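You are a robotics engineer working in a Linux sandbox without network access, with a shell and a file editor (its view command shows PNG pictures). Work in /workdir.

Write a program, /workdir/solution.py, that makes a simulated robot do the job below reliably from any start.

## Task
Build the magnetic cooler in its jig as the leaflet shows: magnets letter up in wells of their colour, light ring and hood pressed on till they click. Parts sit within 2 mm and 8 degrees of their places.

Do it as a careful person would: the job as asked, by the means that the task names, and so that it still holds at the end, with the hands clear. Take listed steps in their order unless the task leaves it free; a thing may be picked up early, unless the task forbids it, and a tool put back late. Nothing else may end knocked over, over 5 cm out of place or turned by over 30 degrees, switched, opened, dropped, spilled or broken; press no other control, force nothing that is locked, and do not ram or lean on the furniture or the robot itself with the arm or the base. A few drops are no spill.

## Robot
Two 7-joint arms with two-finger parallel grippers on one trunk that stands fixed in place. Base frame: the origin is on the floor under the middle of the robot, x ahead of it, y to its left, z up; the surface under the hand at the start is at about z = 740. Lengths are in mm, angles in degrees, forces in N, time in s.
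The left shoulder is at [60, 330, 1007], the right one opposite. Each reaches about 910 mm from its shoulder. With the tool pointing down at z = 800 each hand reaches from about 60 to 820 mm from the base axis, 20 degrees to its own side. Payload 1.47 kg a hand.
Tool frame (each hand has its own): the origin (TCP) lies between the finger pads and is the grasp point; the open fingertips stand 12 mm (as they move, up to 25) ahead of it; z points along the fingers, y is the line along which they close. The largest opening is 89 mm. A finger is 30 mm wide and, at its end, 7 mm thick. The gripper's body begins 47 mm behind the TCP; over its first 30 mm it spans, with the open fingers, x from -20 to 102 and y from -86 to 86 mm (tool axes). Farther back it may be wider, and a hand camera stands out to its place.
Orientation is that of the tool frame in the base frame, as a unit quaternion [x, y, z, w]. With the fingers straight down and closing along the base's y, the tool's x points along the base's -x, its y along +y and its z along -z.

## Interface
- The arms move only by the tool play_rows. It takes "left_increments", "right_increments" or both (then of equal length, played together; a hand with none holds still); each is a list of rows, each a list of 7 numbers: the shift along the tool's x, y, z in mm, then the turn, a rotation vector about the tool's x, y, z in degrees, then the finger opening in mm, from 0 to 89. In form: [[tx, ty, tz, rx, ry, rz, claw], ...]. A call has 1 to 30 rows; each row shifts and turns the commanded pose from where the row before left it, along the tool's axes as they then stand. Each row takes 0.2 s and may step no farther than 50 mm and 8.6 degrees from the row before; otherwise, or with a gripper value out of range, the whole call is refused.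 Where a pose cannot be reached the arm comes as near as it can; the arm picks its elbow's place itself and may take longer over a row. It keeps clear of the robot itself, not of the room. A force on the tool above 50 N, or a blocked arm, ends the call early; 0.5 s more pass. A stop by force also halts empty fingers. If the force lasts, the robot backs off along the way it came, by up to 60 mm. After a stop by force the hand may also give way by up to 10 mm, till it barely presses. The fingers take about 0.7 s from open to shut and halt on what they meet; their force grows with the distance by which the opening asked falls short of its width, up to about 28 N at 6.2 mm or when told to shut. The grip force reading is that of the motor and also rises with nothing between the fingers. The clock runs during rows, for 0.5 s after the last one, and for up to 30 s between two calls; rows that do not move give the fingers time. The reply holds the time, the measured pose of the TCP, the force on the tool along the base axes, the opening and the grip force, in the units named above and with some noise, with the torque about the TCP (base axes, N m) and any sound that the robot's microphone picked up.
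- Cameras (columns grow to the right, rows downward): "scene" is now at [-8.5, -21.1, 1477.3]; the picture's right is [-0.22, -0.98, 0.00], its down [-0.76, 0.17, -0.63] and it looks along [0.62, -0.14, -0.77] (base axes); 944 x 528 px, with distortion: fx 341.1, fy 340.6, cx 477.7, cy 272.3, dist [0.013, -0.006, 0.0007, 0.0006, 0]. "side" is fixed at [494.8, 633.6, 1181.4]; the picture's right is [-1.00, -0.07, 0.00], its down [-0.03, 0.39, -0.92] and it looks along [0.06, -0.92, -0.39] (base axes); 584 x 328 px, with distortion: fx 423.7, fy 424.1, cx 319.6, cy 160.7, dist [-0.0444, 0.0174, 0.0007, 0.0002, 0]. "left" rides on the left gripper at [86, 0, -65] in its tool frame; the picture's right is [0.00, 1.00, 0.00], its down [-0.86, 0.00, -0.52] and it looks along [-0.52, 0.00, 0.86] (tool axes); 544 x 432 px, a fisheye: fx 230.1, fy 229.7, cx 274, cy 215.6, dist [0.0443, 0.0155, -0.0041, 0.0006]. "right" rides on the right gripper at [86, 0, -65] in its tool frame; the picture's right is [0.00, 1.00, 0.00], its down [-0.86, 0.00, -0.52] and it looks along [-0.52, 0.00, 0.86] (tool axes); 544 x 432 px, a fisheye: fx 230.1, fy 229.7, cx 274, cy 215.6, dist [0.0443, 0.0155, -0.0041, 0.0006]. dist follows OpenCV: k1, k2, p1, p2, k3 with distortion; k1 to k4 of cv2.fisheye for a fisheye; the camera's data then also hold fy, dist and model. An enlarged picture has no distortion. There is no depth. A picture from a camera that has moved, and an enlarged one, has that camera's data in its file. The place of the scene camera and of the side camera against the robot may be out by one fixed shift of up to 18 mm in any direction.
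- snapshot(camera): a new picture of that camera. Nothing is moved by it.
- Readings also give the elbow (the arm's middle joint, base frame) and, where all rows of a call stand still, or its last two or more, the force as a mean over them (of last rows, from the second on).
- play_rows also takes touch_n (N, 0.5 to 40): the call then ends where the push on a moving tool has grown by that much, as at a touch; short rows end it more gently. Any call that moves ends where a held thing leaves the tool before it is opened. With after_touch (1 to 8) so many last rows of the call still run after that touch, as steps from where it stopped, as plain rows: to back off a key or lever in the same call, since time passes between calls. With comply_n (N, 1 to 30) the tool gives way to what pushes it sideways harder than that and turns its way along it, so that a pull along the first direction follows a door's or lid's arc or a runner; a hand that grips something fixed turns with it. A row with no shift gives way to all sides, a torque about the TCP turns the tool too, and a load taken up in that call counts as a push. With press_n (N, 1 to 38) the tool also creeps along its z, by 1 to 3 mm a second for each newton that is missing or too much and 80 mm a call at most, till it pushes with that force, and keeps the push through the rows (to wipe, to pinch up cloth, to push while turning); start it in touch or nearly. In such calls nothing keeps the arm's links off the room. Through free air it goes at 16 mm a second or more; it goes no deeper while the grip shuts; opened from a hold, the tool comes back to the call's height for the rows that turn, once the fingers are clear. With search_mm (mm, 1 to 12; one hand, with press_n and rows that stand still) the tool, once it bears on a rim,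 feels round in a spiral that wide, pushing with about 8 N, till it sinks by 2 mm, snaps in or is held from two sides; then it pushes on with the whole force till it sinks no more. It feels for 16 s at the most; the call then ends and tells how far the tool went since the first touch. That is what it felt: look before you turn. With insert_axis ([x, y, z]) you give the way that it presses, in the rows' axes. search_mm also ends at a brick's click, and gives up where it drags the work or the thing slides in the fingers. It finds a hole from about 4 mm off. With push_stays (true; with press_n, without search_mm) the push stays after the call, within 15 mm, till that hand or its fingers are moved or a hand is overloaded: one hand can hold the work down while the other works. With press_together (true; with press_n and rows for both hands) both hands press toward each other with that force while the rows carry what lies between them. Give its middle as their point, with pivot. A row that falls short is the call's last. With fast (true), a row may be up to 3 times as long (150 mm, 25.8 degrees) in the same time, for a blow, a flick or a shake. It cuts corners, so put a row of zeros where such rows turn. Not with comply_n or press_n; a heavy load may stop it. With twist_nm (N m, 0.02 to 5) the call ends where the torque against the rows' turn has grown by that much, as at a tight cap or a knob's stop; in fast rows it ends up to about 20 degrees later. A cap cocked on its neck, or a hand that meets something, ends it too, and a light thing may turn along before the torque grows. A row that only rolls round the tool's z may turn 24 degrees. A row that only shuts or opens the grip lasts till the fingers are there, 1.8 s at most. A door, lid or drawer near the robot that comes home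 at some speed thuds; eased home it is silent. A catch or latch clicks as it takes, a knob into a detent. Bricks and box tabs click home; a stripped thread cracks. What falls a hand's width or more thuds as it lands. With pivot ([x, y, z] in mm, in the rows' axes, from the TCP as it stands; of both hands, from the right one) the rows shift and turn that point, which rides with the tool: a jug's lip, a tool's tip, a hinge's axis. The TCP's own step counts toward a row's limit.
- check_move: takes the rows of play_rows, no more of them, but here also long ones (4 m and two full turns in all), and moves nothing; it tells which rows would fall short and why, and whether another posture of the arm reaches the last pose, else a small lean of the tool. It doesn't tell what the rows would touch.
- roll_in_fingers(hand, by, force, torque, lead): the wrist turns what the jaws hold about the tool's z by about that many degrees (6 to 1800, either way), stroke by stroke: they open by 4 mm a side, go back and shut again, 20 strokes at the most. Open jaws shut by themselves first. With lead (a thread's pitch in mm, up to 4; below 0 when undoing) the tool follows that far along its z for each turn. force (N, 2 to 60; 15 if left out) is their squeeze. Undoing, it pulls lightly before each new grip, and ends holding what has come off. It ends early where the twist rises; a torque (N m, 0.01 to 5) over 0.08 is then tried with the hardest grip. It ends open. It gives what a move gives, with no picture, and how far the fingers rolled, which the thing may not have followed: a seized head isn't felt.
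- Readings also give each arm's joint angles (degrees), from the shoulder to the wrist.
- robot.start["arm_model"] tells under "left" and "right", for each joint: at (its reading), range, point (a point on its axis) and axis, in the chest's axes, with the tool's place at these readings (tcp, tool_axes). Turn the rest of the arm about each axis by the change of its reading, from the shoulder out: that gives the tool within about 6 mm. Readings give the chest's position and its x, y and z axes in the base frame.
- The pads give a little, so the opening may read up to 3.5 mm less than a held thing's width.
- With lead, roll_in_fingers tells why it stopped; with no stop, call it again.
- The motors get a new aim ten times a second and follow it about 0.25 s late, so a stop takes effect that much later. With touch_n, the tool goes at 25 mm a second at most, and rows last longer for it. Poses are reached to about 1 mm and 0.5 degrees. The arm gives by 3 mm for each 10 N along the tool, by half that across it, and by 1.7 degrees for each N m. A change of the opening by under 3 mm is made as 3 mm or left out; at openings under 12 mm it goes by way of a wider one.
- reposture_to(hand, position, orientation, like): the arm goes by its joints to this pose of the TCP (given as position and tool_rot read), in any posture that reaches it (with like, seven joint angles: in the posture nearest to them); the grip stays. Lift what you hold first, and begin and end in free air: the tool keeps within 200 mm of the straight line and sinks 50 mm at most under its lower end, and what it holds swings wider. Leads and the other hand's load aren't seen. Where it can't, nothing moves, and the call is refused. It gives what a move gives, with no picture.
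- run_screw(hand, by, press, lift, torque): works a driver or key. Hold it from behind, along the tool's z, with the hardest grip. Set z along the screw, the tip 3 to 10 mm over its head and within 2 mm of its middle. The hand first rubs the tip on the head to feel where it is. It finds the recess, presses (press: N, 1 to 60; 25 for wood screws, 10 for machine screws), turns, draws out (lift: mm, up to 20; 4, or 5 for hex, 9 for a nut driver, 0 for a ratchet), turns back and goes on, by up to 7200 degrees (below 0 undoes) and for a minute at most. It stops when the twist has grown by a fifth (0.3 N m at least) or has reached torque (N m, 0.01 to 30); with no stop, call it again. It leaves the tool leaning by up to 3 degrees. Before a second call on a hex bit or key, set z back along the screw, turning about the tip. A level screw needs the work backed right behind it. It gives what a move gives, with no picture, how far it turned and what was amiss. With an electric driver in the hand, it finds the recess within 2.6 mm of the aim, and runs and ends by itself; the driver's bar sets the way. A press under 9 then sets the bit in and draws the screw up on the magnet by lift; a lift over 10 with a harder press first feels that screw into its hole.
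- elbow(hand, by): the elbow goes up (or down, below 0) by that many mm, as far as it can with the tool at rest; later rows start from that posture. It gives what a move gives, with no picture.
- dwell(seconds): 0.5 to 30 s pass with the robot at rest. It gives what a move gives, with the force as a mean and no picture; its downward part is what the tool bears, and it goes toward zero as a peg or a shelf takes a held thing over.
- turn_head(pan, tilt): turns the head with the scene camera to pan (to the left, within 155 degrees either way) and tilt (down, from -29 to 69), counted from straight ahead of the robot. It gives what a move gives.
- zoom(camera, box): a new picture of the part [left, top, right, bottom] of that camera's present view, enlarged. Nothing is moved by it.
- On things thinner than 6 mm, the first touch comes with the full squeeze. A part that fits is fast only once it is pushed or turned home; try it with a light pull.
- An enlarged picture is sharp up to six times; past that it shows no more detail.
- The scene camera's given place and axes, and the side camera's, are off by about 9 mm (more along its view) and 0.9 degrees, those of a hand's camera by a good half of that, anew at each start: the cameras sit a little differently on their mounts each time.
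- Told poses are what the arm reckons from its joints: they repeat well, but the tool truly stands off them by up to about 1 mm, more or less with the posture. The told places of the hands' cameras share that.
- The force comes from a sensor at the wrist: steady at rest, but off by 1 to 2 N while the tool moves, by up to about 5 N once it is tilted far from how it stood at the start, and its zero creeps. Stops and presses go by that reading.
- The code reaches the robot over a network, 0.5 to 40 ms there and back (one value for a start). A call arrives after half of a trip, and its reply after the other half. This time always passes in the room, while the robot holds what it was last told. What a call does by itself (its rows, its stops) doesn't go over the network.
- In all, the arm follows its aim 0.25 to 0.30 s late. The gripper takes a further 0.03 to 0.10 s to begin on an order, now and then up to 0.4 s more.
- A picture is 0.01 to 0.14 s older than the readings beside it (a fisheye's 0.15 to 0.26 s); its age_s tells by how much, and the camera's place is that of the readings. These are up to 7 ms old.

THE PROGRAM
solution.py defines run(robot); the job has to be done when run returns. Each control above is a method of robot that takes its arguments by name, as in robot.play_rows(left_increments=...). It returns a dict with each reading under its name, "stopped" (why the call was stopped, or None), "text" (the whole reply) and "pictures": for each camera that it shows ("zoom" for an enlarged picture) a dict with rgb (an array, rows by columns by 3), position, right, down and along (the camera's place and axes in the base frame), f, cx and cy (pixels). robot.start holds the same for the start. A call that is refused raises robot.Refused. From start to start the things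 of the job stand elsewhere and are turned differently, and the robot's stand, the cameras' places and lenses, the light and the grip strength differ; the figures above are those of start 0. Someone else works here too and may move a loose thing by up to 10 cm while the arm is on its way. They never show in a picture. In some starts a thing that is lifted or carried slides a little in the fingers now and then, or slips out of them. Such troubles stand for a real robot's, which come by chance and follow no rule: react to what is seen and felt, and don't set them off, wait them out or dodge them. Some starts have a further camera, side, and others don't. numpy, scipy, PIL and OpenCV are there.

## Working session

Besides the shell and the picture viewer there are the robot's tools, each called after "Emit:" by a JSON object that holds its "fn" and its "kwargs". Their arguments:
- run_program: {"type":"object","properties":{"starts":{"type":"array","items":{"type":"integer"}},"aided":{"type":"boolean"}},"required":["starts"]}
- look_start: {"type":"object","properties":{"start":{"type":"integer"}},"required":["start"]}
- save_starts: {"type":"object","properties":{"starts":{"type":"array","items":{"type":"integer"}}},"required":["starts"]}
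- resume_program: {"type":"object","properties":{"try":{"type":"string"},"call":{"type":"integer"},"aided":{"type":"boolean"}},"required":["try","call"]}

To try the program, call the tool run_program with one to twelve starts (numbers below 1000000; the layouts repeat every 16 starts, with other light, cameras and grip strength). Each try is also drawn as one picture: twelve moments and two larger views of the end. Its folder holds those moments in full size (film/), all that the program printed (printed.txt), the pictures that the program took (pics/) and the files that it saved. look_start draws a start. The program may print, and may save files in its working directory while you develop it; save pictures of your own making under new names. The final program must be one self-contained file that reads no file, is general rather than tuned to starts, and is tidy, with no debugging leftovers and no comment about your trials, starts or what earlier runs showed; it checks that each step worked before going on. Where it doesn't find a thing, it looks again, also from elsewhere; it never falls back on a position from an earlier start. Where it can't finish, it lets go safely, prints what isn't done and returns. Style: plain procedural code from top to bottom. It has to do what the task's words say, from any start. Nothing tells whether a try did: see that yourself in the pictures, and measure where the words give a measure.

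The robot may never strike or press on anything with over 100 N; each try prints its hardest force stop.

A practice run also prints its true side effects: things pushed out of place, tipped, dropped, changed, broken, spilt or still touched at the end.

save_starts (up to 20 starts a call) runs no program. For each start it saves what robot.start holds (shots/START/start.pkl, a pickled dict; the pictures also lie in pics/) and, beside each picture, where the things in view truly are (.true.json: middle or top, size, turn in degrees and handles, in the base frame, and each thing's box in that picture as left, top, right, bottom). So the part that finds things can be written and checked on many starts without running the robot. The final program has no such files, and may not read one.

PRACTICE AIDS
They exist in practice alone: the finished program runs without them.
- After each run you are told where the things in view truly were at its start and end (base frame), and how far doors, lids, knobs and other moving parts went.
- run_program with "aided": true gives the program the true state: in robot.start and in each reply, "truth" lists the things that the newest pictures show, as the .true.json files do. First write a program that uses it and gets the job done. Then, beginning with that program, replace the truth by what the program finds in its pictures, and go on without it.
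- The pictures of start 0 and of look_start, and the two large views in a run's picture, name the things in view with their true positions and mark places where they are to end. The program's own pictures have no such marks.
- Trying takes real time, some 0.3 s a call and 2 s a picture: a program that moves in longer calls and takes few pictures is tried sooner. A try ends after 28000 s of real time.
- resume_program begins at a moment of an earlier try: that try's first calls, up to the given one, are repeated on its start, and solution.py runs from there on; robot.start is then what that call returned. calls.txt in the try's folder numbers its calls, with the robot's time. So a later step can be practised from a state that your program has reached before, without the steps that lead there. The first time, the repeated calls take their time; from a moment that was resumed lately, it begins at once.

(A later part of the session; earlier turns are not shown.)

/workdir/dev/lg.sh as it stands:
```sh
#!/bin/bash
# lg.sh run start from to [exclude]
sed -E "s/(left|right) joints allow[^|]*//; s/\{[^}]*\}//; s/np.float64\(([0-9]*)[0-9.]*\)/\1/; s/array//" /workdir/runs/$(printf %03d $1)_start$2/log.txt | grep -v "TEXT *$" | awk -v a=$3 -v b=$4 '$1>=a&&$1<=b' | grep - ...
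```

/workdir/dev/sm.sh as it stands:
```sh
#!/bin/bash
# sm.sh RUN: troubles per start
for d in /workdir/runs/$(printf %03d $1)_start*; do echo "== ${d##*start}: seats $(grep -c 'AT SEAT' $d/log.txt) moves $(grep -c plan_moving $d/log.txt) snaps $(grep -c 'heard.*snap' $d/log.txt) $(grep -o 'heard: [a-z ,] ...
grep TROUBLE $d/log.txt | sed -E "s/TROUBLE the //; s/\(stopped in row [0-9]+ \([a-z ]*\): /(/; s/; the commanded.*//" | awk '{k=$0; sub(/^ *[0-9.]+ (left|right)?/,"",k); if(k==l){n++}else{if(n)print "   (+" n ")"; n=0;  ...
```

Emit:
{"fn": "run_program", "kwargs": {"starts": [64,92,95,81,93,146,90,91,84,85,153,158]}}

```text
start 64: the program ran to its end; ended at 1652 s after 1169 calls; force stops 1, the hardest at 50 N; side effects: none; picture: runs/036_start64/film.png
truly, at the start (base frame, mm): disc magnet middle [718.0, 15.0, 757.0], turned 57.0 degrees; disc magnet middle [571.0, -189.0, 757.0], turned -19.0 degrees; disc magnet middle [663.0, -263.0, 757.0], turned -176.0 degrees; disc magnet middle [568.0, 135.0, 746.0], turned 0.0 degrees; disc magnet middle [682.0, 45.0, 757.0], turned 138.0 degrees; disc magnet middle [526.0, -149.0, 757.0], turned -109.0 degrees; copper block middle [647.0, 138.0, 752.0], turned 143.0 degrees; cooling tile middle [655.0, -50.0, 762.0], turned -90.0 degrees; heat sink middle [680.0, -476.0, 762.0], turned -9.0 degrees; ring fan middle [722.0, -168.0, 756.0], turned 161.0 degrees; light ring middle [466.0, -120.0, 758.0], turned -14.0 degrees; grille hood middle [412.0, -288.0, 763.0], turned 150.0 degrees; cooler pallet middle [585.0, -180.0, 752.0], turned -90.0 degrees; cooler shell middle [625.0, -180.0, 764.0], turned -90.0 degrees; green-sealed box middle [698.0, 285.0, 807.0], turned -90.0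 degrees; red-sealed box middle [756.0, 283.0, 807.0], turned -90.0 degrees
truly, at the end (base frame, mm): disc magnet middle [609.0, -170.0, 769.0], turned 6.0 degrees; disc magnet middle [610.0, -190.0, 769.0], turned -4.0 degrees; disc magnet middle [626.0, -199.0, 769.0], turned -177.0 degrees; disc magnet middle [643.0, -189.0, 769.0], turned -46.0 degrees; disc magnet middle [643.0, -171.0, 769.0], turned 169.0 degrees; disc magnet middle [626.0, -161.0, 769.0], turned 117.0 degrees; copper block middle [626.0, -180.0, 770.0], turned 90.0 degrees; cooling tile middle [626.0, -180.0, 776.0], turned -90.0 degrees; heat sink middle [627.0, -179.0, 786.0], turned 0.0 degrees; ring fan middle [627.0, -179.0, 793.0], turned 161.0 degrees; light ring middle [626.0, -180.0, 770.0], turned -32.0 degrees; grille hood middle [626.0, -180.0, 786.0], turned 89.0 degrees; green-sealed box middle [698.0, 285.0, 807.0], turned -90.0 degrees; export carton back bottom flap middle [696.0, 535.0, 751.0], turned to 0.0 degrees (shut 90.0, open 0.0); export carton right bottom flap middle [700.0, 505.0, 744.0], turned to -0.0 degrees (shut 90.0, open 0.0); red-sealed box middle [756.0, 283.0, 807.0], turned -90.0 degrees
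truly, parts that move: export carton back bottom flap turns from 90 (shut) to 0 (open) degrees: 0 at the start, 0 to 0 on the way, 0 at the end; export carton right bottom flap turns from 90 (shut) to 0 (open) degrees: -0 at the start, -0 to -0 on the way, -0 at the end
The cooler is built.

start 92: the program ran to its end; ended at 1044 s after 700 calls; force stops 0; side effects: none; picture: runs/036_start92/film.png
truly, at the start (base frame, mm): disc magnet middle [736.0, 68.0, 757.0], turned -32.0 degrees; disc magnet middle [430.0, 64.0, 757.0], turned 120.0 degrees; disc magnet middle [598.0, 10.0, 757.0], turned -94.0 degrees; disc magnet middle [574.0, -163.0, 757.0], turned -149.0 degrees; disc magnet middle [676.0, 149.0, 757.0], turned -45.0 degrees; disc magnet middle [466.0, 41.0, 757.0], turned 71.0 degrees; copper block middle [605.0, 77.0, 758.0], turned -174.0 degrees; cooling tile middle [655.0, 0.0, 762.0], turned -90.0 degrees; heat sink middle [505.0, -186.0, 762.0], turned 154.0 degrees; ring fan middle [728.0, -146.0, 756.0], turned 9.0 degrees; light ring middle [663.0, -324.0, 758.0], turned 94.0 degrees; grille hood middle [724.0, -53.0, 766.0], turned -179.0 degrees; cooler pallet middle [585.0, -130.0, 752.0], turned -90.0 degrees; cooler shell middle [625.0, -130.0, 764.0], turned -90.0 degrees
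truly, at the end (base frame, mm): disc magnet middle [610.0, -120.0, 769.0], turned -2.0 degrees; disc magnet middle [643.0, -139.0, 769.0], turned -15.0 degrees; disc magnet middle [643.0, -120.0, 769.0], turned -109.0 degrees; disc magnet middle [610.0, -139.0, 769.0], turned -165.0 degrees; disc magnet middle [627.0, -148.0, 769.0], turned -84.0 degrees; disc magnet middle [626.0, -110.0, 769.0], turned -79.0 degrees; copper block middle [626.0, -129.0, 770.0], turned 90.0 degrees; cooling tile middle [626.0, -129.0, 776.0], turned -90.0 degrees; heat sink middle [627.0, -130.0, 786.0], turned 90.0 degrees; ring fan middle [627.0, -130.0, 793.0], turned 8.0 degrees; light ring middle [626.0, -129.0, 770.0], turned 110.0 degrees; grille hood middle [626.0, -129.0, 786.0], turned 150.0 degrees; green-sealed box middle [698.0, 335.0, 807.0], turned -90.0 degrees; export carton right bottom flap middle [700.0, 555.0, 744.0], turned to -0.0 degrees (shut 90.0, open 0.0); export carton back bottom flap middle [696.0, 585.0, 751.0], turned to 0.0 degrees (shut 90.0, open 0.0); red-sealed box middle [756.0, 333.0, 807.0], turned -90.0 degrees
truly, parts that move: export carton right bottom flap turns from 90 (shut) to 0 (open) degrees: -0 at the start, -0 to -0 on the way, -0 at the end; export carton back bottom flap turns from 90 (shut) to 0 (open) degrees: 0 at the start, 0 to 0 on the way, 0 at the end
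The cooler is built.

start 95: the program ran to its end; ended at 1210 s after 760 calls; force stops 0; side effects: none; picture: runs/036_start95/film.png
truly, at the start (base frame, mm): disc magnet middle [409.0, -156.0, 757.0], turned -10.0 degrees; disc magnet middle [640.0, 105.0, 757.0], turned -60.0 degrees; disc magnet middle [589.0, 162.0, 757.0], turned 158.0 degrees; disc magnet middle [601.0, 108.0, 757.0], turned -177.0 degrees; disc magnet middle [430.0, -305.0, 757.0], turned -128.0 degrees; disc magnet middle [598.0, -46.0, 757.0], turned 0.0 degrees; copper block middle [706.0, -133.0, 750.0], turned 27.0 degrees; cooling tile middle [605.0, 0.0, 762.0], turned -90.0 degrees; heat sink middle [368.0, -221.0, 760.0], turned 16.0 degrees; ring fan middle [537.0, 15.0, 757.0], turned -170.0 degrees; light ring middle [431.0, -68.0, 758.0], turned 120.0 degrees; grille hood middle [465.0, -231.0, 766.0], turned 76.0 degrees; cooler shell middle [575.0, -130.0, 764.0], turned -90.0 degrees; cooler pallet middle [535.0, -130.0, 752.0], turned -90.0 degrees; green-sealed box middle [648.0, 335.0, 807.0], turned -90.0 degrees; red-sealed box middle [706.0, 333.0, 807.0], turned -90.0 degrees
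truly, at the end (base frame, mm): disc magnet middle [593.0, -120.0, 769.0], turned -28.0 degrees; disc magnet middle [593.0, -139.0, 769.0], turned 17.0 degrees; disc magnet middle [560.0, -120.0, 769.0], turned 143.0 degrees; disc magnet middle [576.0, -111.0, 769.0], turned 46.0 degrees; disc magnet middle [576.0, -149.0, 769.0], turned -132.0 degrees; disc magnet middle [560.0, -139.0, 769.0], turned -94.0 degrees; copper block middle [576.0, -130.0, 770.0], turned 90.0 degrees; cooling tile middle [576.0, -130.0, 776.0], turned -90.0 degrees; heat sink middle [576.0, -130.0, 786.0], turned -90.0 degrees; ring fan middle [576.0, -130.0, 793.0], turned 174.0 degrees; light ring middle [576.0, -130.0, 770.0], turned 105.0 degrees; grille hood middle [576.0, -130.0, 786.0], turned 90.0 degrees; green-sealed box middle [648.0, 335.0, 807.0], turned -90.0 degrees; export carton right bottom flap middle [650.0, 555.0, 744.0], turned to -0.0 degrees (shut 90.0, open 0.0); red-sealed box middle [706.0, 333.0, 807.0], turned -90.0 degrees; export carton back bottom flap middle [646.0, 585.0, 751.0], turned to 0.0 degrees (shut 90.0, open 0.0)
truly, parts that move: export carton right bottom flap turns from 90 (shut) to 0 (open) degrees: -0 at the start, -0 to -0 on the way, -0 at the end; export carton back bottom flap turns from 90 (shut) to 0 (open) degrees: 0 at the start, 0 to 0 on the way, 0 at the end
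The cooler is built.

start 81: the program ran to its end; ended at 946 s after 694 calls; force stops 0; side effects: none; picture: runs/036_start81/film.png
truly, at the start (base frame, mm): disc magnet middle [522.0, -202.0, 757.0], turned -94.0 degrees; disc magnet middle [547.0, -65.0, 757.0], turned 125.0 degrees; disc magnet middle [636.0, -177.0, 757.0], turned 68.0 degrees; disc magnet middle [470.0, -100.0, 757.0], turned -57.0 degrees; disc magnet middle [426.0, 29.0, 757.0], turned -80.0 degrees; disc magnet middle [616.0, 56.0, 757.0], turned -129.0 degrees; copper block middle [381.0, 121.0, 759.0], turned 132.0 degrees; cooling tile middle [555.0, 0.0, 762.0], turned -90.0 degrees; heat sink middle [448.0, -292.0, 762.0], turned -35.0 degrees; ring fan middle [404.0, -371.0, 756.0], turned -126.0 degrees; light ring middle [365.0, -222.0, 758.0], turned -103.0 degrees; grille hood middle [606.0, -363.0, 766.0], turned -102.0 degrees; cooler shell middle [525.0, -130.0, 764.0], turned -90.0 degrees; cooler pallet middle [485.0, -130.0, 752.0], turned -90.0 degrees; green-sealed box middle [598.0, 335.0, 807.0], turned -90.0 degrees
truly, at the end (base frame, mm): disc magnet middle [509.0, -120.0, 769.0], turned -70.0 degrees; disc magnet middle [526.0, -110.0, 769.0], turned 102.0 degrees; disc magnet middle [526.0, -148.0, 769.0], turned 57.0 degrees; disc magnet middle [509.0, -139.0, 769.0], turned -34.0 degrees; disc magnet middle [542.0, -119.0, 769.0], turned -125.0 degrees; disc magnet middle [542.0, -138.0, 769.0], turned 98.0 degrees; copper block middle [525.0, -129.0, 770.0], turned 91.0 degrees; cooling tile middle [526.0, -129.0, 776.0], turned -89.0 degrees; heat sink middle [526.0, -129.0, 786.0], turned -89.0 degrees; ring fan middle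 [526.0, -129.0, 793.0], turned -95.0 degrees; light ring middle [525.0, -129.0, 770.0], turned -101.0 degrees; grille hood middle [525.0, -129.0, 786.0], turned -89.0 degrees; green-sealed box middle [598.0, 335.0, 807.0], turned -90.0 degrees; red-sealed box middle [656.0, 333.0, 807.0], turned -90.0 degrees; export carton right bottom flap middle [600.0, 555.0, 744.0], turned to -0.0 degrees (shut 90.0, open 0.0); export carton back bottom flap middle [596.0, 585.0, 751.0], turned to 0.0 degrees (shut 90.0, open 0.0)
truly, parts that move: export carton right bottom flap turns from 90 (shut) to 0 (open) degrees: -0 at the start, -0 to -0 on the way, -0 at the end; export carton back bottom flap turns from 90 (shut) to 0 (open) degrees: 0 at the start, 0 to 0 on the way, 0 at the end
The cooler is built.

start 93: the program ran to its end; ended at 1068 s after 685 calls; force stops 0; side effects: none; picture: runs/036_start93/film.png
truly, at the start (base frame, mm): disc magnet middle [624.0, -209.0, 757.0], turned 62.0 degrees; disc magnet middle [614.0, 60.0, 757.0], turned 36.0 degrees; disc magnet middle [480.0, -158.0, 757.0], turned 174.0 degrees; disc magnet middle [582.0, 153.0, 757.0], turned 133.0 degrees; disc magnet middle [540.0, 169.0, 757.0], turned 41.0 degrees; disc magnet middle [720.0, -67.0, 757.0], turned 170.0 degrees; copper block middle [699.0, -108.0, 758.0], turned -9.0 degrees; cooling tile middle [655.0, 0.0, 762.0], turned -90.0 degrees; heat sink middle [412.0, -278.0, 757.0], turned -118.0 degrees; ring fan middle [717.0, -263.0, 756.0], turned -19.0 degrees; light ring middle [626.0, -301.0, 758.0], turned -106.0 degrees; grille hood middle [478.0, -376.0, 766.0], turned -63.0 degrees; green-sealed box middle [698.0, 335.0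, 807.0], turned -90.0 degrees; cooler pallet middle [585.0, -130.0, 752.0], turned -90.0 degrees; cooler shell middle [625.0, -130.0, 764.0], turned -90.0 degrees; red-sealed box middle [756.0, 333.0, 807.0], turned -90.0 degrees
truly, at the end (base frame, mm): disc magnet middle [627.0, -148.0, 769.0], turned 59.0 degrees; disc magnet middle [625.0, -110.0, 769.0], turned -101.0 degrees; disc magnet middle [609.0, -120.0, 769.0], turned 161.0 degrees; disc magnet middle [643.0, -138.0, 769.0], turned 104.0 degrees; disc magnet middle [642.0, -120.0, 769.0], turned 12.0 degrees; disc magnet middle [610.0, -139.0, 769.0], turned 101.0 degrees; copper block middle [626.0, -129.0, 770.0], turned -89.0 degrees; cooling tile middle [626.0, -130.0, 776.0], turned -89.0 degrees; heat sink middle [626.0, -130.0, 786.0], turned -88.0 degrees; ring fan middle [626.0, -130.0, 793.0], turned -2.0 degrees; light ring middle [626.0, -129.0, 770.0], turned -132.0 degrees; grille hood middle [626.0, -129.0, 786.0], turned -29.0 degrees; green-sealed box middle [698.0, 335.0, 807.0], turned -90.0 degrees; export carton right bottom flap middle [700.0, 555.0, 744.0], turned to -0.0 degrees (shut 90.0, open 0.0); export carton back bottom flap middle [696.0, 585.0, 751.0], turned to 0.0 degrees (shut 90.0, open 0.0); red-sealed box middle [756.0, 333.0, 807.0], turned -90.0 degrees
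truly, parts that move: export carton right bottom flap turns from 90 (shut) to 0 (open) degrees: -0 at the start, -0 to -0 on the way, -0 at the end; export carton back bottom flap turns from 90 (shut) to 0 (open) degrees: 0 at the start, 0 to 0 on the way, 0 at the end
The cooler is built.

start 146: the program ran to its end; ended at 988 s after 678 calls; force stops 0; side effects: none; picture: runs/036_start146/film.png
truly, at the start (base frame, mm): disc magnet middle [546.0, 44.0, 757.0], turned 60.0 degrees; disc magnet middle [585.0, 215.0, 757.0], turned 63.0 degrees; disc magnet middle [385.0, -103.0, 757.0], turned 51.0 degrees; disc magnet middle [470.0, 169.0, 758.0], turned 92.0 degrees; disc magnet middle [367.0, -51.0, 757.0], turned -178.0 degrees; disc magnet middle [475.0, 267.0, 757.0], turned -163.0 degrees; copper block middle [551.0, 137.0, 758.0], turned -106.0 degrees; cooling tile middle [555.0, 100.0, 762.0], turned -90.0 degrees; heat sink middle [447.0, -300.0, 762.0], turned 178.0 degrees; ring fan middle [486.0, -169.0, 756.0], turned 48.0 degrees; light ring middle [357.0, -199.0, 758.0], turned -127.0 degrees; grille hood middle [548.0, -316.0, 766.0], turned 70.0 degrees; cooler shell middle [525.0, -30.0, 764.0], turned -90.0 degrees; cooler pallet middle [485.0, -30.0, 752.0], turned -90.0 degrees; green-sealed box middle [598.0, 435.0, 807.0], turned -90.0 degrees; red-sealed box middle [656.0, 433.0, 807.0], turned -90.0 degrees
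truly, at the end (base frame, mm): disc magnet middle [542.0, -21.0, 769.0], turned 60.0 degrees; disc magnet middle [510.0, -39.0, 769.0], turned -166.0 degrees; disc magnet middle [526.0, -49.0, 769.0], turned 95.0 degrees; disc magnet middle [526.0, -11.0, 769.0], turned 141.0 degrees; disc magnet middle [510.0, -20.0, 769.0], turned -152.0 degrees; disc magnet middle [543.0, -39.0, 769.0], turned -134.0 degrees; copper block middle [526.0, -30.0, 770.0], turned -90.0 degrees; cooling tile middle [526.0, -30.0, 776.0], turned -90.0 degrees; heat sink middle [527.0, -30.0, 786.0], turned -180.0 degrees; ring fan middle [527.0, -30.0, 793.0], turned 62.0 degrees; light ring middle [526.0, -30.0, 770.0], turned -98.0 degrees; grille hood middle [526.0, -30.0, 786.0], turned 91.0 degrees; green-sealed box middle [598.0, 435.0, 807.0], turned -90.0 degrees; red-sealed box middle [656.0, 433.0, 807.0], turned -90.0 degrees; blue-sealed box middle [714.0, 435.0, 807.0], turned -90.0 degrees; ribbed foam stand middle [685.0, 435.0, 757.0], turned -90.0 degrees
The cooler is built.

start 90: the program ran to its end; ended at 1039 s after 725 calls; force stops 0; side effects: none; picture: runs/036_start90/film.png
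truly, at the start (base frame, mm): disc magnet middle [361.0, 90.0, 757.0], turned 27.0 degrees; disc magnet middle [356.0, -26.0, 757.0], turned -59.0 degrees; disc magnet middle [490.0, 74.0, 757.0], turned -147.0 degrees; disc magnet middle [376.0, 43.0, 757.0], turned 47.0 degrees; disc magnet middle [641.0, -43.0, 757.0], turned -81.0 degrees; disc magnet middle [317.0, -124.0, 746.0], turned -90.0 degrees; copper block middle [565.0, -242.0, 758.0], turned -167.0 degrees; cooling tile middle [555.0, -50.0, 762.0], turned -90.0 degrees; heat sink middle [469.0, -358.0, 762.0], turned 76.0 degrees; ring fan middle [586.0, -366.0, 756.0], turned -168.0 degrees; light ring middle [407.0, -108.0, 758.0], turned -174.0 degrees; grille hood middle [342.0, -205.0, 766.0], turned -102.0 degrees; cooler shell middle [525.0, -180.0, 764.0], turned -90.0 degrees; cooler pallet middle [485.0, -180.0, 752.0], turned -90.0 degrees; green-sealed box middle [598.0, 285.0, 807.0], turned -90.0 degrees; cooler leaflet middle [770.0, -179.0, 873.0], turned -92.0 degrees
truly, at the end (base frame, mm): disc magnet middle [543.0, -170.0, 769.0], turned -25.0 degrees; disc magnet middle [526.0, -161.0, 769.0], turned 146.0 degrees; disc magnet middle [510.0, -170.0, 769.0], turned 174.0 degrees; disc magnet middle [543.0, -189.0, 769.0], turned -86.0 degrees; disc magnet middle [526.0, -198.0, 769.0], turned -95.0 degrees; disc magnet middle [510.0, -189.0, 769.0], turned 80.0 degrees; copper block middle [526.0, -179.0, 770.0], turned -180.0 degrees; cooling tile middle [526.0, -179.0, 776.0], turned -90.0 degrees; heat sink middle [527.0, -179.0, 786.0], turned 0.0 degrees; ring fan middle [527.0, -179.0, 793.0], turned -155.0 degrees; light ring middle [526.0, -179.0, 770.0], turned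 170.0 degrees; grille hood middle [526.0, -179.0, 786.0], turned -149.0 degrees; green-sealed box middle [598.0, 285.0, 807.0], turned -90.0 degrees; export carton back bottom flap middle [596.0, 535.0, 751.0], turned to 0.0 degrees (shut 90.0, open 0.0); export carton right bottom flap middle [600.0, 505.0, 744.0], turned to -0.0 degrees (shut 90.0, open 0.0); red-sealed box middle [656.0, 283.0, 807.0], turned -90.0 degrees
truly, parts that move: export carton back bottom flap turns from 90 (shut) to 0 (open) degrees: 0 at the start, 0 to 0 on the way, 0 at the end; export carton right bottom flap turns from 90 (shut) to 0 (open) degrees: -0 at the start, -0 to -0 on the way, -0 at the end
The cooler is built.

start 91: the program ran to its end; ended at 959 s after 683 calls; force stops 0; side effects: none; picture: runs/036_start91/film.png
truly, at the start (base frame, mm): disc magnet middle [522.0, 210.0, 757.0], turned -104.0 degrees; disc magnet middle [710.0, 175.0, 757.0], turned 159.0 degrees; disc magnet middle [561.0, 251.0, 757.0], turned -105.0 degrees; disc magnet middle [567.0, -91.0, 757.0], turned -7.0 degrees; disc magnet middle [604.0, -78.0, 757.0], turned 2.0 degrees; disc magnet middle [462.0, 276.0, 757.0], turned -36.0 degrees; copper block middle [419.0, 123.0, 749.0], turned 90.0 degrees; cooling tile middle [655.0, 150.0, 762.0], turned -90.0 degrees; heat sink middle [726.0, -90.0, 762.0], turned 134.0 degrees; ring fan middle [441.0, 54.0, 756.0], turned 24.0 degrees; light ring middle [731.0, -177.0, 758.0], turned -4.0 degrees; grille hood middle [589.0, -173.0, 766.0], turned 38.0 degrees; cooler pallet middle [585.0, 20.0, 752.0], turned -90.0 degrees; cooler shell middle [625.0, 20.0, 764.0], turned -90.0 degrees
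truly, at the end (base frame, mm): disc magnet middle [609.0, 31.0, 769.0], turned -103.0 degrees; disc magnet middle [609.0, 12.0, 769.0], turned -81.0 degrees; disc magnet middle [626.0, 2.0, 769.0], turned -121.0 degrees; disc magnet middle [626.0, 40.0, 769.0], turned 53.0 degrees; disc magnet middle [643.0, 30.0, 769.0], turned 18.0 degrees; disc magnet middle [643.0, 11.0, 769.0], turned -127.0 degrees; copper block middle [626.0, 21.0, 770.0], turned -179.0 degrees; cooling tile middle [626.0, 21.0, 776.0], turned -90.0 degrees; heat sink middle [626.0, 21.0, 786.0], turned 90.0 degrees; ring fan middle [626.0, 21.0, 793.0], turned 8.0 degrees; light ring middle [626.0, 21.0, 770.0], turned 10.0 degrees; grille hood middle [626.0, 21.0, 786.0], turned 30.0 degrees; green-sealed box middle [698.0, 485.0, 807.0], turned -90.0 degrees; red-sealed box middle [756.0, 483.0, 807.0], turned -90.0 degrees; blue-sealed box middle [814.0, 485.0, 807.0], turned -90.0 degrees; ribbed foam stand middle [785.0, 485.0, 757.0], turned -90.0 degrees
The cooler is built.

start 84: the program ran to its end; ended at 1202 s after 785 calls; force stops 0; side effects: none; picture: runs/036_start84/film.png
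truly, at the start (base frame, mm): disc magnet middle [541.0, 9.0, 757.0], turned 56.0 degrees; disc magnet middle [495.0, 248.0, 757.0], turned 95.0 degrees; disc magnet middle [763.0, -49.0, 757.0], turned 88.0 degrees; disc magnet middle [735.0, 195.0, 757.0], turned 157.0 degrees; disc magnet middle [674.0, 229.0, 757.0], turned 47.0 degrees; disc magnet middle [748.0, 241.0, 757.0], turned 44.0 degrees; copper block middle [667.0, 268.0, 758.0], turned -9.0 degrees; cooling tile middle [705.0, 100.0, 762.0], turned -90.0 degrees; heat sink middle [562.0, -133.0, 762.0], turned -44.0 degrees; ring fan middle [583.0, -207.0, 756.0], turned 78.0 degrees; light ring middle [518.0, 73.0, 758.0], turned 60.0 degrees; grille hood middle [725.0, -324.0, 766.0], turned -21.0 degrees; cooler pallet middle [635.0, -30.0, 752.0], turned -90.0 degrees; cooler shell middle [675.0, -30.0, 764.0], turned -90.0 degrees
truly, at the end (base frame, mm): disc magnet middle [692.0, -20.0, 769.0], turned 12.0 degrees; disc magnet middle [692.0, -39.0, 769.0], turned 20.0 degrees; disc magnet middle [676.0, -49.0, 769.0], turned 90.0 degrees; disc magnet middle [676.0, -10.0, 769.0], turned 171.0 degrees; disc magnet middle [659.0, -20.0, 769.0], turned 80.0 degrees; disc magnet middle [659.0, -39.0, 769.0], turned 42.0 degrees; copper block middle [676.0, -29.0, 770.0], turned 0.0 degrees; cooling tile middle [676.0, -29.0, 776.0], turned -90.0 degrees; heat sink middle [676.0, -29.0, 786.0], turned -90.0 degrees; ring fan middle [676.0, -29.0, 793.0], turned 92.0 degrees; light ring middle [676.0, -30.0, 770.0], turned 29.0 degrees; grille hood middle [676.0, -30.0, 786.0], turned -30.0 degrees; green-sealed box middle [748.0, 435.0, 807.0], turned -90.0 degrees; red-sealed box middle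 [806.0, 433.0, 807.0], turned -90.0 degrees; export carton right bottom flap middle [750.0, 655.0, 744.0], turned to -0.0 degrees (shut 90.0, open 0.0)
truly, parts that move: export carton right bottom flap turns from 90 (shut) to 0 (open) degrees: -0 at the start, -0 to -0 on the way, -0 at the end
The cooler is built.

start 85: the program ran to its end; ended at 1000 s after 735 calls; force stops 0; side effects: none; picture: runs/036_start85/film.png
truly, at the start (base frame, mm): disc magnet middle [468.0, 223.0, 745.0], turned -74.0 degrees; disc magnet middle [480.0, 190.0, 757.0], turned 45.0 degrees; disc magnet middle [532.0, -81.0, 757.0], turned -18.0 degrees; disc magnet middle [662.0, 256.0, 757.0], turned -172.0 degrees; disc magnet middle [563.0, -32.0, 757.0], turned 84.0 degrees; disc magnet middle [662.0, 308.0, 757.0], turned -139.0 degrees; copper block middle [514.0, 93.0, 758.0], turned -75.0 degrees; cooling tile middle [705.0, 150.0, 762.0], turned -90.0 degrees; heat sink middle [739.0, -233.0, 762.0], turned 115.0 degrees; ring fan middle [726.0, -149.0, 756.0], turned -132.0 degrees; light ring middle [614.0, -288.0, 758.0], turned -127.0 degrees; grille hood middle [780.0, 79.0, 766.0], turned -102.0 degrees; cooler pallet middle [635.0, 20.0, 752.0], turned -90.0 degrees; cooler shell middle [675.0, 20.0, 764.0], turned -90.0 degrees
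truly, at the end (base frame, mm): disc magnet middle [676.0, 1.0, 769.0], turned -91.0 degrees; disc magnet middle [676.0, 39.0, 769.0], turned 46.0 degrees; disc magnet middle [659.0, 30.0, 769.0], turned 11.0 degrees; disc magnet middle [659.0, 11.0, 769.0], turned -100.0 degrees; disc magnet middle [693.0, 30.0, 769.0], turned 105.0 degrees; disc magnet middle [693.0, 11.0, 769.0], turned 161.0 degrees; copper block middle [676.0, 20.0, 770.0], turned -89.0 degrees; cooling tile middle [676.0, 20.0, 776.0], turned -89.0 degrees; heat sink middle [676.0, 21.0, 786.0], turned 90.0 degrees; ring fan middle [677.0, 20.0, 793.0], turned -116.0 degrees; light ring middle [676.0, 20.0, 770.0], turned -112.0 degrees; grille hood middle [676.0, 20.0, 786.0], turned -149.0 degrees; green-sealed box middle [748.0, 485.0, 807.0], turned -90.0 degrees; red-sealed box middle [806.0, 483.0, 807.0], turned -90.0 degrees
The cooler is built.

start 153: the program ran to its end; ended at 1115 s after 783 calls; force stops 0; side effects: none; picture: runs/036_start153/film.png
truly, at the start (base frame, mm): disc magnet middle [568.0, 317.0, 757.0], turned 142.0 degrees; disc magnet middle [467.0, 7.0, 745.0], turned 10.0 degrees; disc magnet middle [682.0, 301.0, 757.0], turned -16.0 degrees; disc magnet middle [467.0, 143.0, 746.0], turned -90.0 degrees; disc magnet middle [536.0, -145.0, 757.0], turned -27.0 degrees; copper block middle [603.0, 158.0, 759.0], turned 128.0 degrees; cooling tile middle [705.0, 150.0, 762.0], turned -90.0 degrees; heat sink middle [537.0, -303.0, 757.0], turned 37.0 degrees; ring fan middle [586.0, -23.0, 756.0], turned 119.0 degrees; light ring middle [558.0, 93.0, 758.0], turned -99.0 degrees; grille hood middle [710.0, -169.0, 766.0],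 turned 66.0 degrees; cooler pallet middle [635.0, 20.0, 752.0], turned -90.0 degrees; cooler shell middle [675.0, 20.0, 764.0], turned -90.0 degrees
truly, at the end (base frame, mm): disc magnet middle [660.0, 30.0, 769.0], turned 113.0 degrees; disc magnet middle [659.0, 11.0, 769.0], turned 39.0 degrees; disc magnet middle [692.0, 10.0, 769.0], turned 139.0 degrees; disc magnet middle [677.0, 39.0, 769.0], turned -146.0 degrees; copper block middle [676.0, 20.0, 770.0], turned 87.0 degrees; heat sink middle [675.0, 20.0, 786.0], turned -3.0 degrees; ring fan middle [675.0, 20.0, 793.0], turned 132.0 degrees; light ring middle [676.0, 20.0, 770.0], turned -101.0 degrees; grille hood middle [676.0, 20.0, 786.0], turned 87.0 degrees; green-sealed box middle [748.0, 485.0, 807.0], turned -90.0 degrees; red-sealed box middle [806.0, 483.0, 807.0], turned -90.0 degrees
The cooler is built.

start 158: the program ran to its end; ended at 1109 s after 768 calls; force stops 0; side effects: none; picture: runs/036_start158/film.png
truly, at the start (base frame, mm): disc magnet middle [298.0, 78.0, 745.0], turned -127.0 degrees; disc magnet middle [613.0, 130.0, 757.0], turned -79.0 degrees; disc magnet middle [340.0, 155.0, 757.0], turned 62.0 degrees; disc magnet middle [382.0, -156.0, 757.0], turned 144.0 degrees; disc magnet middle [359.0, 32.0, 757.0], turned -61.0 degrees; disc magnet middle [370.0, 223.0, 757.0], turned 62.0 degrees; copper block middle [438.0, -60.0, 758.0], turned 164.0 degrees; cooling tile middle [555.0, 50.0, 762.0], turned -90.0 degrees; heat sink middle [599.0, -325.0, 762.0], turned -145.0 degrees; ring fan middle [328.0, -268.0, 756.0], turned -32.0 degrees; light ring middle [501.0, -388.0, 758.0], turned 54.0 degrees; grille hood middle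 [591.0, -170.0, 766.0], turned -127.0 degrees; cooler shell middle [525.0, -80.0, 764.0], turned -90.0 degrees; cooler pallet middle [485.0, -80.0, 752.0], turned -90.0 degrees; green-sealed box middle [598.0, 385.0, 807.0], turned -90.0 degrees; red-sealed box middle [656.0, 383.0, 807.0], turned -90.0 degrees
truly, at the end (base frame, mm): disc magnet middle [543.0, -70.0, 769.0], turned 110.0 degrees; disc magnet middle [526.0, -61.0, 769.0], turned -50.0 degrees; disc magnet middle [526.0, -99.0, 769.0], turned 31.0 degrees; disc magnet middle [543.0, -89.0, 769.0], turned 159.0 degrees; disc magnet middle [510.0, -70.0, 769.0], turned -138.0 degrees; disc magnet middle [510.0, -89.0, 769.0], turned -70.0 degrees; copper block middle [526.0, -79.0, 770.0], turned -179.0 degrees; cooling tile middle [526.0, -79.0, 776.0], turned -90.0 degrees; heat sink middle [527.0, -80.0, 786.0], turned 180.0 degrees; ring fan middle [527.0, -79.0, 793.0], turned -18.0 degrees; light ring middle [526.0, -80.0, 770.0], turned 84.0 degrees; grille hood middle [526.0, -80.0, 786.0], turned -90.0 degrees; green-sealed box middle [598.0, 385.0, 807.0], turned -90.0 degrees; red-sealed box middle [656.0, 383.0, 807.0], turned -90.0 degrees; blue-sealed box middle [714.0, 385.0, 807.0], turned -90.0 degrees; export carton right bottom flap middle [600.0, 605.0, 744.0], turned to -0.0 degrees (shut 90.0, open 0.0)
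truly, parts that move: export carton right bottom flap turns from 90 (shut) to 0 (open) degrees: -0 at the start, -0 to -0 on the way, -0 at the end
The cooler is built.
```

```bash
cd /workdir; bash dev/sm.sh 36
```

```text
== 146: seats 15 moves 0 snaps 2 
 446.3 blue magnet is no longer there
 479.7 blue magnet wasn't where it was last seen
== 153: seats 15 moves 2 snaps 2 
== 158: seats 16 moves 2 snaps 2 
 121.6 right hand met something on its way down
== 64: seats 15 moves 10 snaps 2 
 505.0 fingers didn't get round the blue magnet
 550.9 blue magnet isn't in the fingers
 623.8 fingers didn't get round the blue magnet
   (+3)
1040.9 light ring wasn't where it was last seen
1126.8 right arm was stopped (the force on the tool passed its limit at 50 N (the readings are from after the stop)
== 81: seats 14 moves 0 snaps 2 
== 84: seats 17 moves 0 snaps 2 
 119.3 red magnet wasn't where it was last seen
== 85: seats 14 moves 1 snaps 2 
 293.8 blue magnet wasn't where it was last seen
== 90: seats 15 moves 1 snaps 2 
 811.1 heat sink wasn't where it was last seen
== 91: seats 14 moves 1 snaps 2 
== 92: seats 18 moves 1 snaps 2 
== 93: seats 20 moves 1 snaps 2 
== 95: seats 16 moves 1 snaps 2 
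 240.7 red magnet is no longer there
 269.0 red magnet wasn't where it was last seen
```

```bash
cd /workdir; bash dev/lg.sh 36 64 480 900 "steady\|bear \|fitted\|marked\|colour\|found\|assembly" | cut -c1-150 | head -70; echo ....; bash dev/lg.sh 36 64 1095 1175 "steady\|found" | cut -c1-130
```

```text
 485.2 plan_moving 250.2 [12. 0. 26.62] 12 2 -10 (46, ([9.01, -0.05, 0. ])) 90.0
 502.7 pick right blue magnet 0.76 [-0.1 -1.18 -0.01 -0. 0. 0.02] [12. 0. 26.62] (46, ([9.01, -0.05, 0. ]))
 505.0 TROUBLE the fingers didn't get round the blue magnet
 519.4 inspect right blue magnet [91.3 0.71] [567.13 133.97 744.21] 91.3 
 523.5 plan_moving 269.31 [12. 0. 26.62] 12 2 -10 (46, ([8.7 , -0.02, 0. ])) 90.0
 541.4 pick right blue magnet 0.89 [0.34 0.45 0.01 0.02 -0. 0. ] [12. 0. 26.62] (47, ([8.7 , -0.02, 0. ]))
 550.9 closed 0.0 21.3 [0. -1. 4.8]
 550.9 TROUBLE the blue magnet isn't in the fingers
 553.1 TEXT stopped in row 4 (right hand): the held thing left the tool; the commanded pose is now the measured one
 573.4 inspect left blue magnet [90. 0.74] [569.41 134.93 744.76] 90.0 
 573.4 plan_moving 203.89 [12. -0. 21.62] 12 2 -10 (110, ([10. , -0.01, 0. ])) 90.0
 590.2 pick left blue magnet 0.87 [0.19 0.16 0. 0.01 -0. 0.05] [12. -0. 21.62] (110, ([10. , -0.01, 0. ]))
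 598.1 closed 12.1 16.9 [-0.2 -0.4 -0.8]
 616.1 inspect left blue magnet [89.77 0.79] [553.83 -107.98 756.74] 89.77 
 616.1 plan_moving 55.17 [-12. 0. 20.62] 12 4 65 (314, ([0.23, 0.01, -0. ])) 25.0
 621.5 pick left blue magnet 0.84 [-0.25 0.51 -0.01 -0.04 -0. -0.03] [-12. 0. 20.62] (314, ([0.18, 0.02, -0. ]))
 623.8 TROUBLE the fingers didn't get round the blue magnet
 638.5 inspect right blue magnet [89.98 0.8 ] [553.85 -108.26 756.96] 89.98 
 638.5 plan_moving 52.34 [-12. 0. 20.62] 12 4 65 (248, ([0.02, 0. , -0. ])) 25.0
 640.7 pick right blue magnet 0.83 [-0.37 0.23 -0.01 -0.02 -0. -0.01] [-12. 0. 20.62] (248, ([0.04, 0. , -0. ]))
 643.1 TROUBLE the fingers didn't get round the blue magnet
 655.7 inspect left blue magnet [90.07 0.77] [553.82 -107.71 757.01] 90.07 
 664.4 plan_moving 52.82 [-12. 0. 21.62] 12 4 65 (314, ([-0.07, -0. , 0. ])) 25.0
 666.6 pick left blue magnet 0.81 [-0.04 0.68 -0.02 -0.03 -0. 0.06] [-12. 0. 21.62] (314, ([-0.05, 0.01, 0. ]))
 668.9 TROUBLE the fingers didn't get round the blue magnet
 683.7 inspect right blue magnet [89.78 0.78] [553.84 -108.46 756.7 ] 89.78 
 683.7 plan_moving 52.72 [-12. 0. 20.62] 12 4 65 (248, ([0.22, 0.01, -0. ])) 25.0
 686.1 pick right blue magnet 0.85 [-0.04 0.06 -0.01 -0.03 -0. 0.04] [-12. 0. 20.62] (248, ([0.2 , 0.05, -0. ]))
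 688.4 TROUBLE the fingers didn't get round the blue magnet
 697.2 inspect right blue magnet [89.92 0.75] [553.85 -107.95 756.62] 89.92 
 700.7 plan_moving 52.55 [-12. 0. 19.62] 12 4 65 (248, ([0.08, 0.01, -0. ])) 25.0
 702.3 pick right blue magnet 0.87 [0.01 -0.44 0. -0.01 -0. -0.02] [-12. 0. 19.62] (248, ([0.09, -0.02, 0. ]))
 708.8 closed 12.1 16.9 [0.1 -0.2 0.5]
 730.6 inspect right blue magnet [0.31 0.87 0.87] [553.28 -108.48 755.49] 0.0 
 732.5 pick right blue magnet 0.83 [-0.01 0.01 0.01 -0.01 0.01 -0. ] [12.5 0. 24.92] (336, ([0.02, 0. , -0. ]))
 738.8 closed 12.1 18.6 [-0.1 -0.3 0.4]
 747.1 held 0.66 [-0.27 -0.71 -0.06 -0. 0.23 -0. ] 12.1
 762.8 feel_in [-0.5 -0.5] True -0.5 [-0.3 -0.3 4.4] 12.1
 762.8 insert blue magnet 0 [0.1 0.13 -0.5 -0.22 0.07 -0.18] 
 770.3 inspect right blue magnet [0.69 0.61 0.62 0.62 0.61] [639.77 -189.41 767.91] 0.0 
 770.3 AT SEAT blue magnet [-0.52 0.25 0.43 0.04 -0.04 -1.27] 0
 802.7 inspect left copper block [40.02 -0.09 0.7 ] [646.37 138.1 750.68] 40.02 
 802.7 plan_moving 66.89 [12. -0. 19.59] 25 4 -30 (107, ([9.98, -0.09, 0. ])) 20.0
 818.1 pick left copper block 0.64 [0.11 0.24 0.01 -0.05 -0.03 -0.08] [12. -0. 19.59] (107, ([9.98, -0.09, 0. ]))
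 826.6 closed 25.2 21.8 [-0.2 0.4 -0.7]
 849.2 inspect right copper block [0.04 0.67 0.67] [552.59 -109.61 756.6 ] 0.0 
 851.8 pick right copper block 0.7 [-0.41 0.41 0.01 -0.02 0. -0.1 ] [0. -0. 26.95] (250, ([0. , -0.05, 0. ]))
 858.9 closed 18.0 23.6 [1.6 0.1 2.2]
 866.9 held 0.59 [1.13 -0.94 0.34 -0.32 0.47 -0.13] 18.0
 895.6 feel_in [5.16 5.06 5.06 4.86 4.96 4.86 4.86 5.06 5.06 5.06 4.96 4.96 4.96 4.96 4.86] False 4.86 [-0.2 -0.3 5. ] 18.0
 895.6 insert copper block 0 [0.45 -0.61 4.86 -0.3 -0.02 -0.02] 
....
1095.3 bear [625.18 -179.75 786.99] [-0.7 -0.6 4.4] 59.7
1095.3 feel_in [1.71 1.61] True 1.61 [-0.7 -0.6 4.4] 59.7
1095.3 insert light ring 0 [0.13 0.49 1.61 0.08 0.04 -0.06] 
1102.9 inspect right light ring [0.27 0.69 0.69] [624.38 -180.08 769.23] 0.0 
1102.9 assembly 0.45 [0.12 0.89 -0.64 -0.07]
1102.9 AT SEAT light ring [0.11 -0.09 1.79 0.04 -0.04 1.02] 0
1112.2 bear [625.58 -179.95 793.79] [-1.4 -0.4 3.3] 55.9
1113.6 bear [625.58 -179.95 793.69] [-1.4 -0.5 5.9] 55.9
1115.0 bear [625.58 -179.95 793.69] [-1.7 -0.5 8.6] 55.9
1116.3 bear [625.68 -179.95 793.59] [-3.4 -0.9 11.8] 55.9
1117.8 bear [625.68 -180.05 793.49] [-3.5 -0.9 14.4] 55.9
1119.4 bear [625.68 -180.15 793.49] [-3.1 -0.7 17.1] 55.9
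1121.0 bear [625.58 -180.05 793.39] [-2.4 -1.1 19.3] 55.9
1122.5 bear [625.58 -180.05 793.19] [-4.3 -0.9 22.7] 55.9
1124.0 bear [625.38 -179.95 792.99] [-3.6 -1.2 25. ] 55.9
1125.6 bear [625.38 -180.05 792.79] [-4.5 -0.7 27.7] 55.9
1126.8 TEXT heard: snap | stopped in row 4 (right hand): the force on the tool passed its limit at 50 N (the readings are from aft
1126.8 TROUBLE the right arm was stopped (stopped in row 4 (right hand): the force on the tool passed its limit at 50 N (the readi
1135.5 inspect right light ring [0.26 0.69 0.7 ] [625.21 -180.75 768.44] 0.0 
1135.5 assembly 0.45 [1.08 0.22 -0.22 -0.37]
1135.5 AT SEAT light ring [-0.03 -0.09 0.58 0.04 -0.04 2.23] 1
1142.5 inspect right heat sink [0.24 0.25 0.69 0.68 0.68] [679.52 -476.86 760.84] 0.0 
1146.0 pick right heat sink 0.74 [-0.32 0.18 -0.01 -0.01 0. -0. ] [-0. 0. 16.04] (298, ([-0. , 0.02, 0. ]))
1154.0 closed 44.0 21.8 [0.3 -0.4 0.1]
1161.6 held 0.72 [0.18 -0.73 0.06 -0.24 0.09 0.04] 44.0
1161.6 assembly 0.47 [1.14 -0.01 0. -0.09]
1171.1 bear [626.88 -180.55 803.79] [-0.2 0. 0. ] 44.0
1172.2 bear [626.78 -180.45 802.59] [-0.2 0.2 0. ] 44.0
1173.4 bear [626.98 -180.45 802.19] [-0.1 0.3 1.5] 44.0
1174.5 bear [626.88 -180.65 802.09] [-0.2 0.2 2.7] 44.0
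```

```bash
cd /workdir && bash dev/lg.sh 36 158 95 175 "steady\|bear \|fitted\|marked\|colour\|found\|assembly" | cut -c1-150; for s in 153 93 92 84; do echo == $s; bash dev/lg.sh 36 $s 0 3000 | grep "insert\|AT SEAT\|pressed\|TROUBLE" | grep -v "light ring\|grille\|ring fan\|insert heat" | awk '{$1=int($1)}1' | sed -E 's/ T\[.*//; s/ magnet//; s/(AT SEAT[^[]*\[[^ ]* [^ ]* [^ ]* [^ ]* [^ ]*).*/\1]/; s/(insert[^[]*\[[^ ]* [^ ]* [^ ]*).*/\1]/; s/(pressed [^]]*\]).*/\1/; s/AT SEAT/@/; s/insert/i/' | tr '\n' ';' | cut -c1-1500; echo; done
```

```text
 106.5 inspect right red magnet [0.14 0.89 0.89] [359. 32.43 756.79] 0.0 
 108.7 pick right red magnet 0.86 [-0.08 -0.12 -0.01 -0. 0. 0. ] [-0. 0. 24.92] (279, ([-0.01, 0.02, 0. ]))
 115.3 closed 11.9 19.4 [0.3 0.5 -0.1]
 121.6 TROUBLE the right hand met something on its way down
 139.3 inspect right red magnet [0.17 0.81 0.81] [395.24 -3.99 757.02] 0.0 
 141.5 pick right red magnet 0.76 [0.11 0.15 0. 0. 0. -0. ] [-0. 0. 24.92] (195, ([0.01, 0.02, -0. ]))
 148.8 closed 11.9 19.9 [0.3 0.7 0.3]
 159.3 held 0.55 [0.14 -0.74 0.11 0.11 0.36 -0.01] 11.9
 171.1 feel_in [0.28 0.28] True 0.28 [-1.3 -0.4 4.2] 11.9
 171.1 insert red magnet 0 [-0. 0.43 0.28 -0.12 -0.22 0.05] 
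== 153
182 i red 0 [0.66 0.6 -0.19];189 @ red [0.39 0.21 0.44 -0. 0.02];246 i red 0 [0.57 0.18 -0.2];253 @ red [0.66 0.54 1.03 -0. 0.02];311 i red 0 [-1.07 0.84 -0.5];318 @ red [0.04 0.15 0.71 0. 0.02];376 i blue 0 [-0.25 -0.38 -0.16];383 @ blue [0.11 0.35 0.02 0. 0.02];436 i blue 0 [0.27 0.06 0.14];444 @ blue [0.11 -0.68 0.61 0. 0.02];536 i blue 0 [-0.54 -0.53 0.45];544 @ blue [-0.02 -0.37 0.91 0. 0.02];597 i copper block 0 [0.47 -0.17 2.62];604 @ copper block [0.11 -0.01 0.73 0.27 -1.14];633 i cooling tile 0 [-0.45 -0.18 0.76];640 @ cooling tile [-0. -0.29 0.33 12.01 -2.23];689 pressed [0.66 -1.7 0.37];696 @ cooling tile [0.24 -0.49 0.28 0. 0.02];780 pressed [0.07 -0.23 1.44];953 @ heat sink [0.17 -0.46 -0.51 0. 0.02];1101 pressed [0.08 -0.73 -0.53];

== 93
136 i red 0 [0.59 0.33 0.19];144 @ red [0.21 0.13 -0.01 0.02 -0.03];193 i red 0 [-0.3 0.17 -0.03];201 @ red [-0.44 0.46 0.89 0.02 -0.03];260 i red 0 [-0.99 0.4 -0.16];268 @ red [-0.23 0.78 0.97 0.02 -0.03];286 @ red [-0.5 0.39 0.96 0.02 -0.03];341 i blue 0 [0.14 0.34 0.28];349 @ blue [0.14 -0.16 0.08 0.02 -0.03];404 i blue 0 [-0.12 0.05 -0.68];411 @ blue [-0.2 -0.1 -0.17 0.02 -0.03];511 i blue 0 [-0. 0.46 0.6];519 @ blue [-0.21 0.36 0.15 0.02 -0.03];578 i copper block 0 [-0.87 -1.01 3.23];585 @ copper block [-0.03 0.09 0.76 0.03 -0.03];592 @ red [-0.44 -0.14 0.45 0.02 -0.03];640 i cooling tile 0 [0.2 0.29 0.5];647 @ cooling tile [0.17 -0. -0.19 -0.62 -0.73];654 @ red [-0.44 -0.16 0.53 0.03 -0.03];675 @ red [-0.49 0.1 0.56 0.02 -0.03];697 @ red [0.68 0.07 -0.22 0.02 -0.03];721 @ red [-0.82 -0.06 1.01 0.27 1.01];809 pressed [-0.38 -0.21 1.44];926 @ heat sink [0.11 -0.52 -0.51 0.02 -0.03];1054 pressed [-0.45 0.38 -0.17];

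== 92
136 i red 0 [-0.38 0.35 -0.02];144 @ red [0.08 0.45 0.71 0.02 0.05];199 i red 0 [0.01 -0.62 0.08];212 @ red [-0.32 0.19 0.92 0.02 0.05];312 i red 0 [-0.05 0.01 0.49];319 @ red [0.18 0.04 0.22 0.02 0.05];372 i blue 0 [0.01 0.16 0.05];379 @ blue [0.09 -0.37 0.18 0.02 0.05];428 i blue 0 [0.65 0.63 -0.05];435 @ blue [-0.06 0.66 -0.4 0.02 0.05];494 i blue 0 [0.13 -0.08 -0.21];501 @ blue [-0.19 0.3 0.49 0.02 0.05];522 @ blue [-0.1 -0.36 0.94 0.02 0.05];587 i copper block 0 [-1.09 -0.14 3.61];594 @ copper block [0.3 0.29 1.89 -1.11 5.65];648 pressed [-1.26 0.41 0.1 ];655 @ copper block [-0.02 -0.03 0.41 0.02 0.05];687 i cooling tile 0 [0.05 0.22 0.91];694 @ cooling tile [-0.04 -0.24 -0.35 0.02 0.05];701 @ red [-0.02 0.22 0.94 0.02 0.05];723 @ blue [0.34 0.19 0.36 0.02 0.05];814 pressed [-0.55 -0.6 0.36];900 @ heat sink [0.64 -0.25 -0.5 0.02 0.05];1030 pressed [-0.18 -0.02 0.11];

== 84
119 TROUBLE the red wasn't where it was last seen;178 i red 0 [0.6 0.15 -0.17];187 @ red [0.53 -0.16 -0.35 0.01 -0.];231 i red 0 [-0.28 0.16 -0.42];240 @ red [0.45 0.38 0.11 0.01 -0.];302 i red 0 [0.12 0.25 -0.33];315 @ red [-0.15 0.03 0.87 0.01 -0.];378 i blue 0 [-0.15 -0.59 -0.16];392 @ blue [-0.36 -0.24 0.52 0.01 -0.];411 @ red [0.24 0.08 -0.01 0.01 -0.];475 i blue 0 [-0.13 -0.23 0.18];489 @ blue [0.32 0.19 0.38 0.01 -0.];565 i blue 0 [-1.33 0.38 -0.14];578 @ blue [0.09 -0.21 0.07 -0.21 0.04];663 i copper block 0 [0.65 -0.45 4.21];701 i copper block 0 [0.14 -0.93 4.27];714 @ copper block [-0.49 -0.15 1.77 -0.69 -12.7];771 pressed [1.17 -1.74 0.18];778 @ copper block [-0.12 0.15 0.79 0.01 -0.];785 @ red [0.05 -0.31 -0.41 0.01 -0.];842 i cooling tile 0 [0.08 -0.34 0.8];854 @ cooling tile [0.04 -0.32 -0.71 -1.11 -0.97];938 pressed [0.16 0.14 0.55];1029 @ heat sink [0.9 -0.34 -0.35 0.01 -0.];1188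 pressed [-0.57 -0.38 0.37];
```

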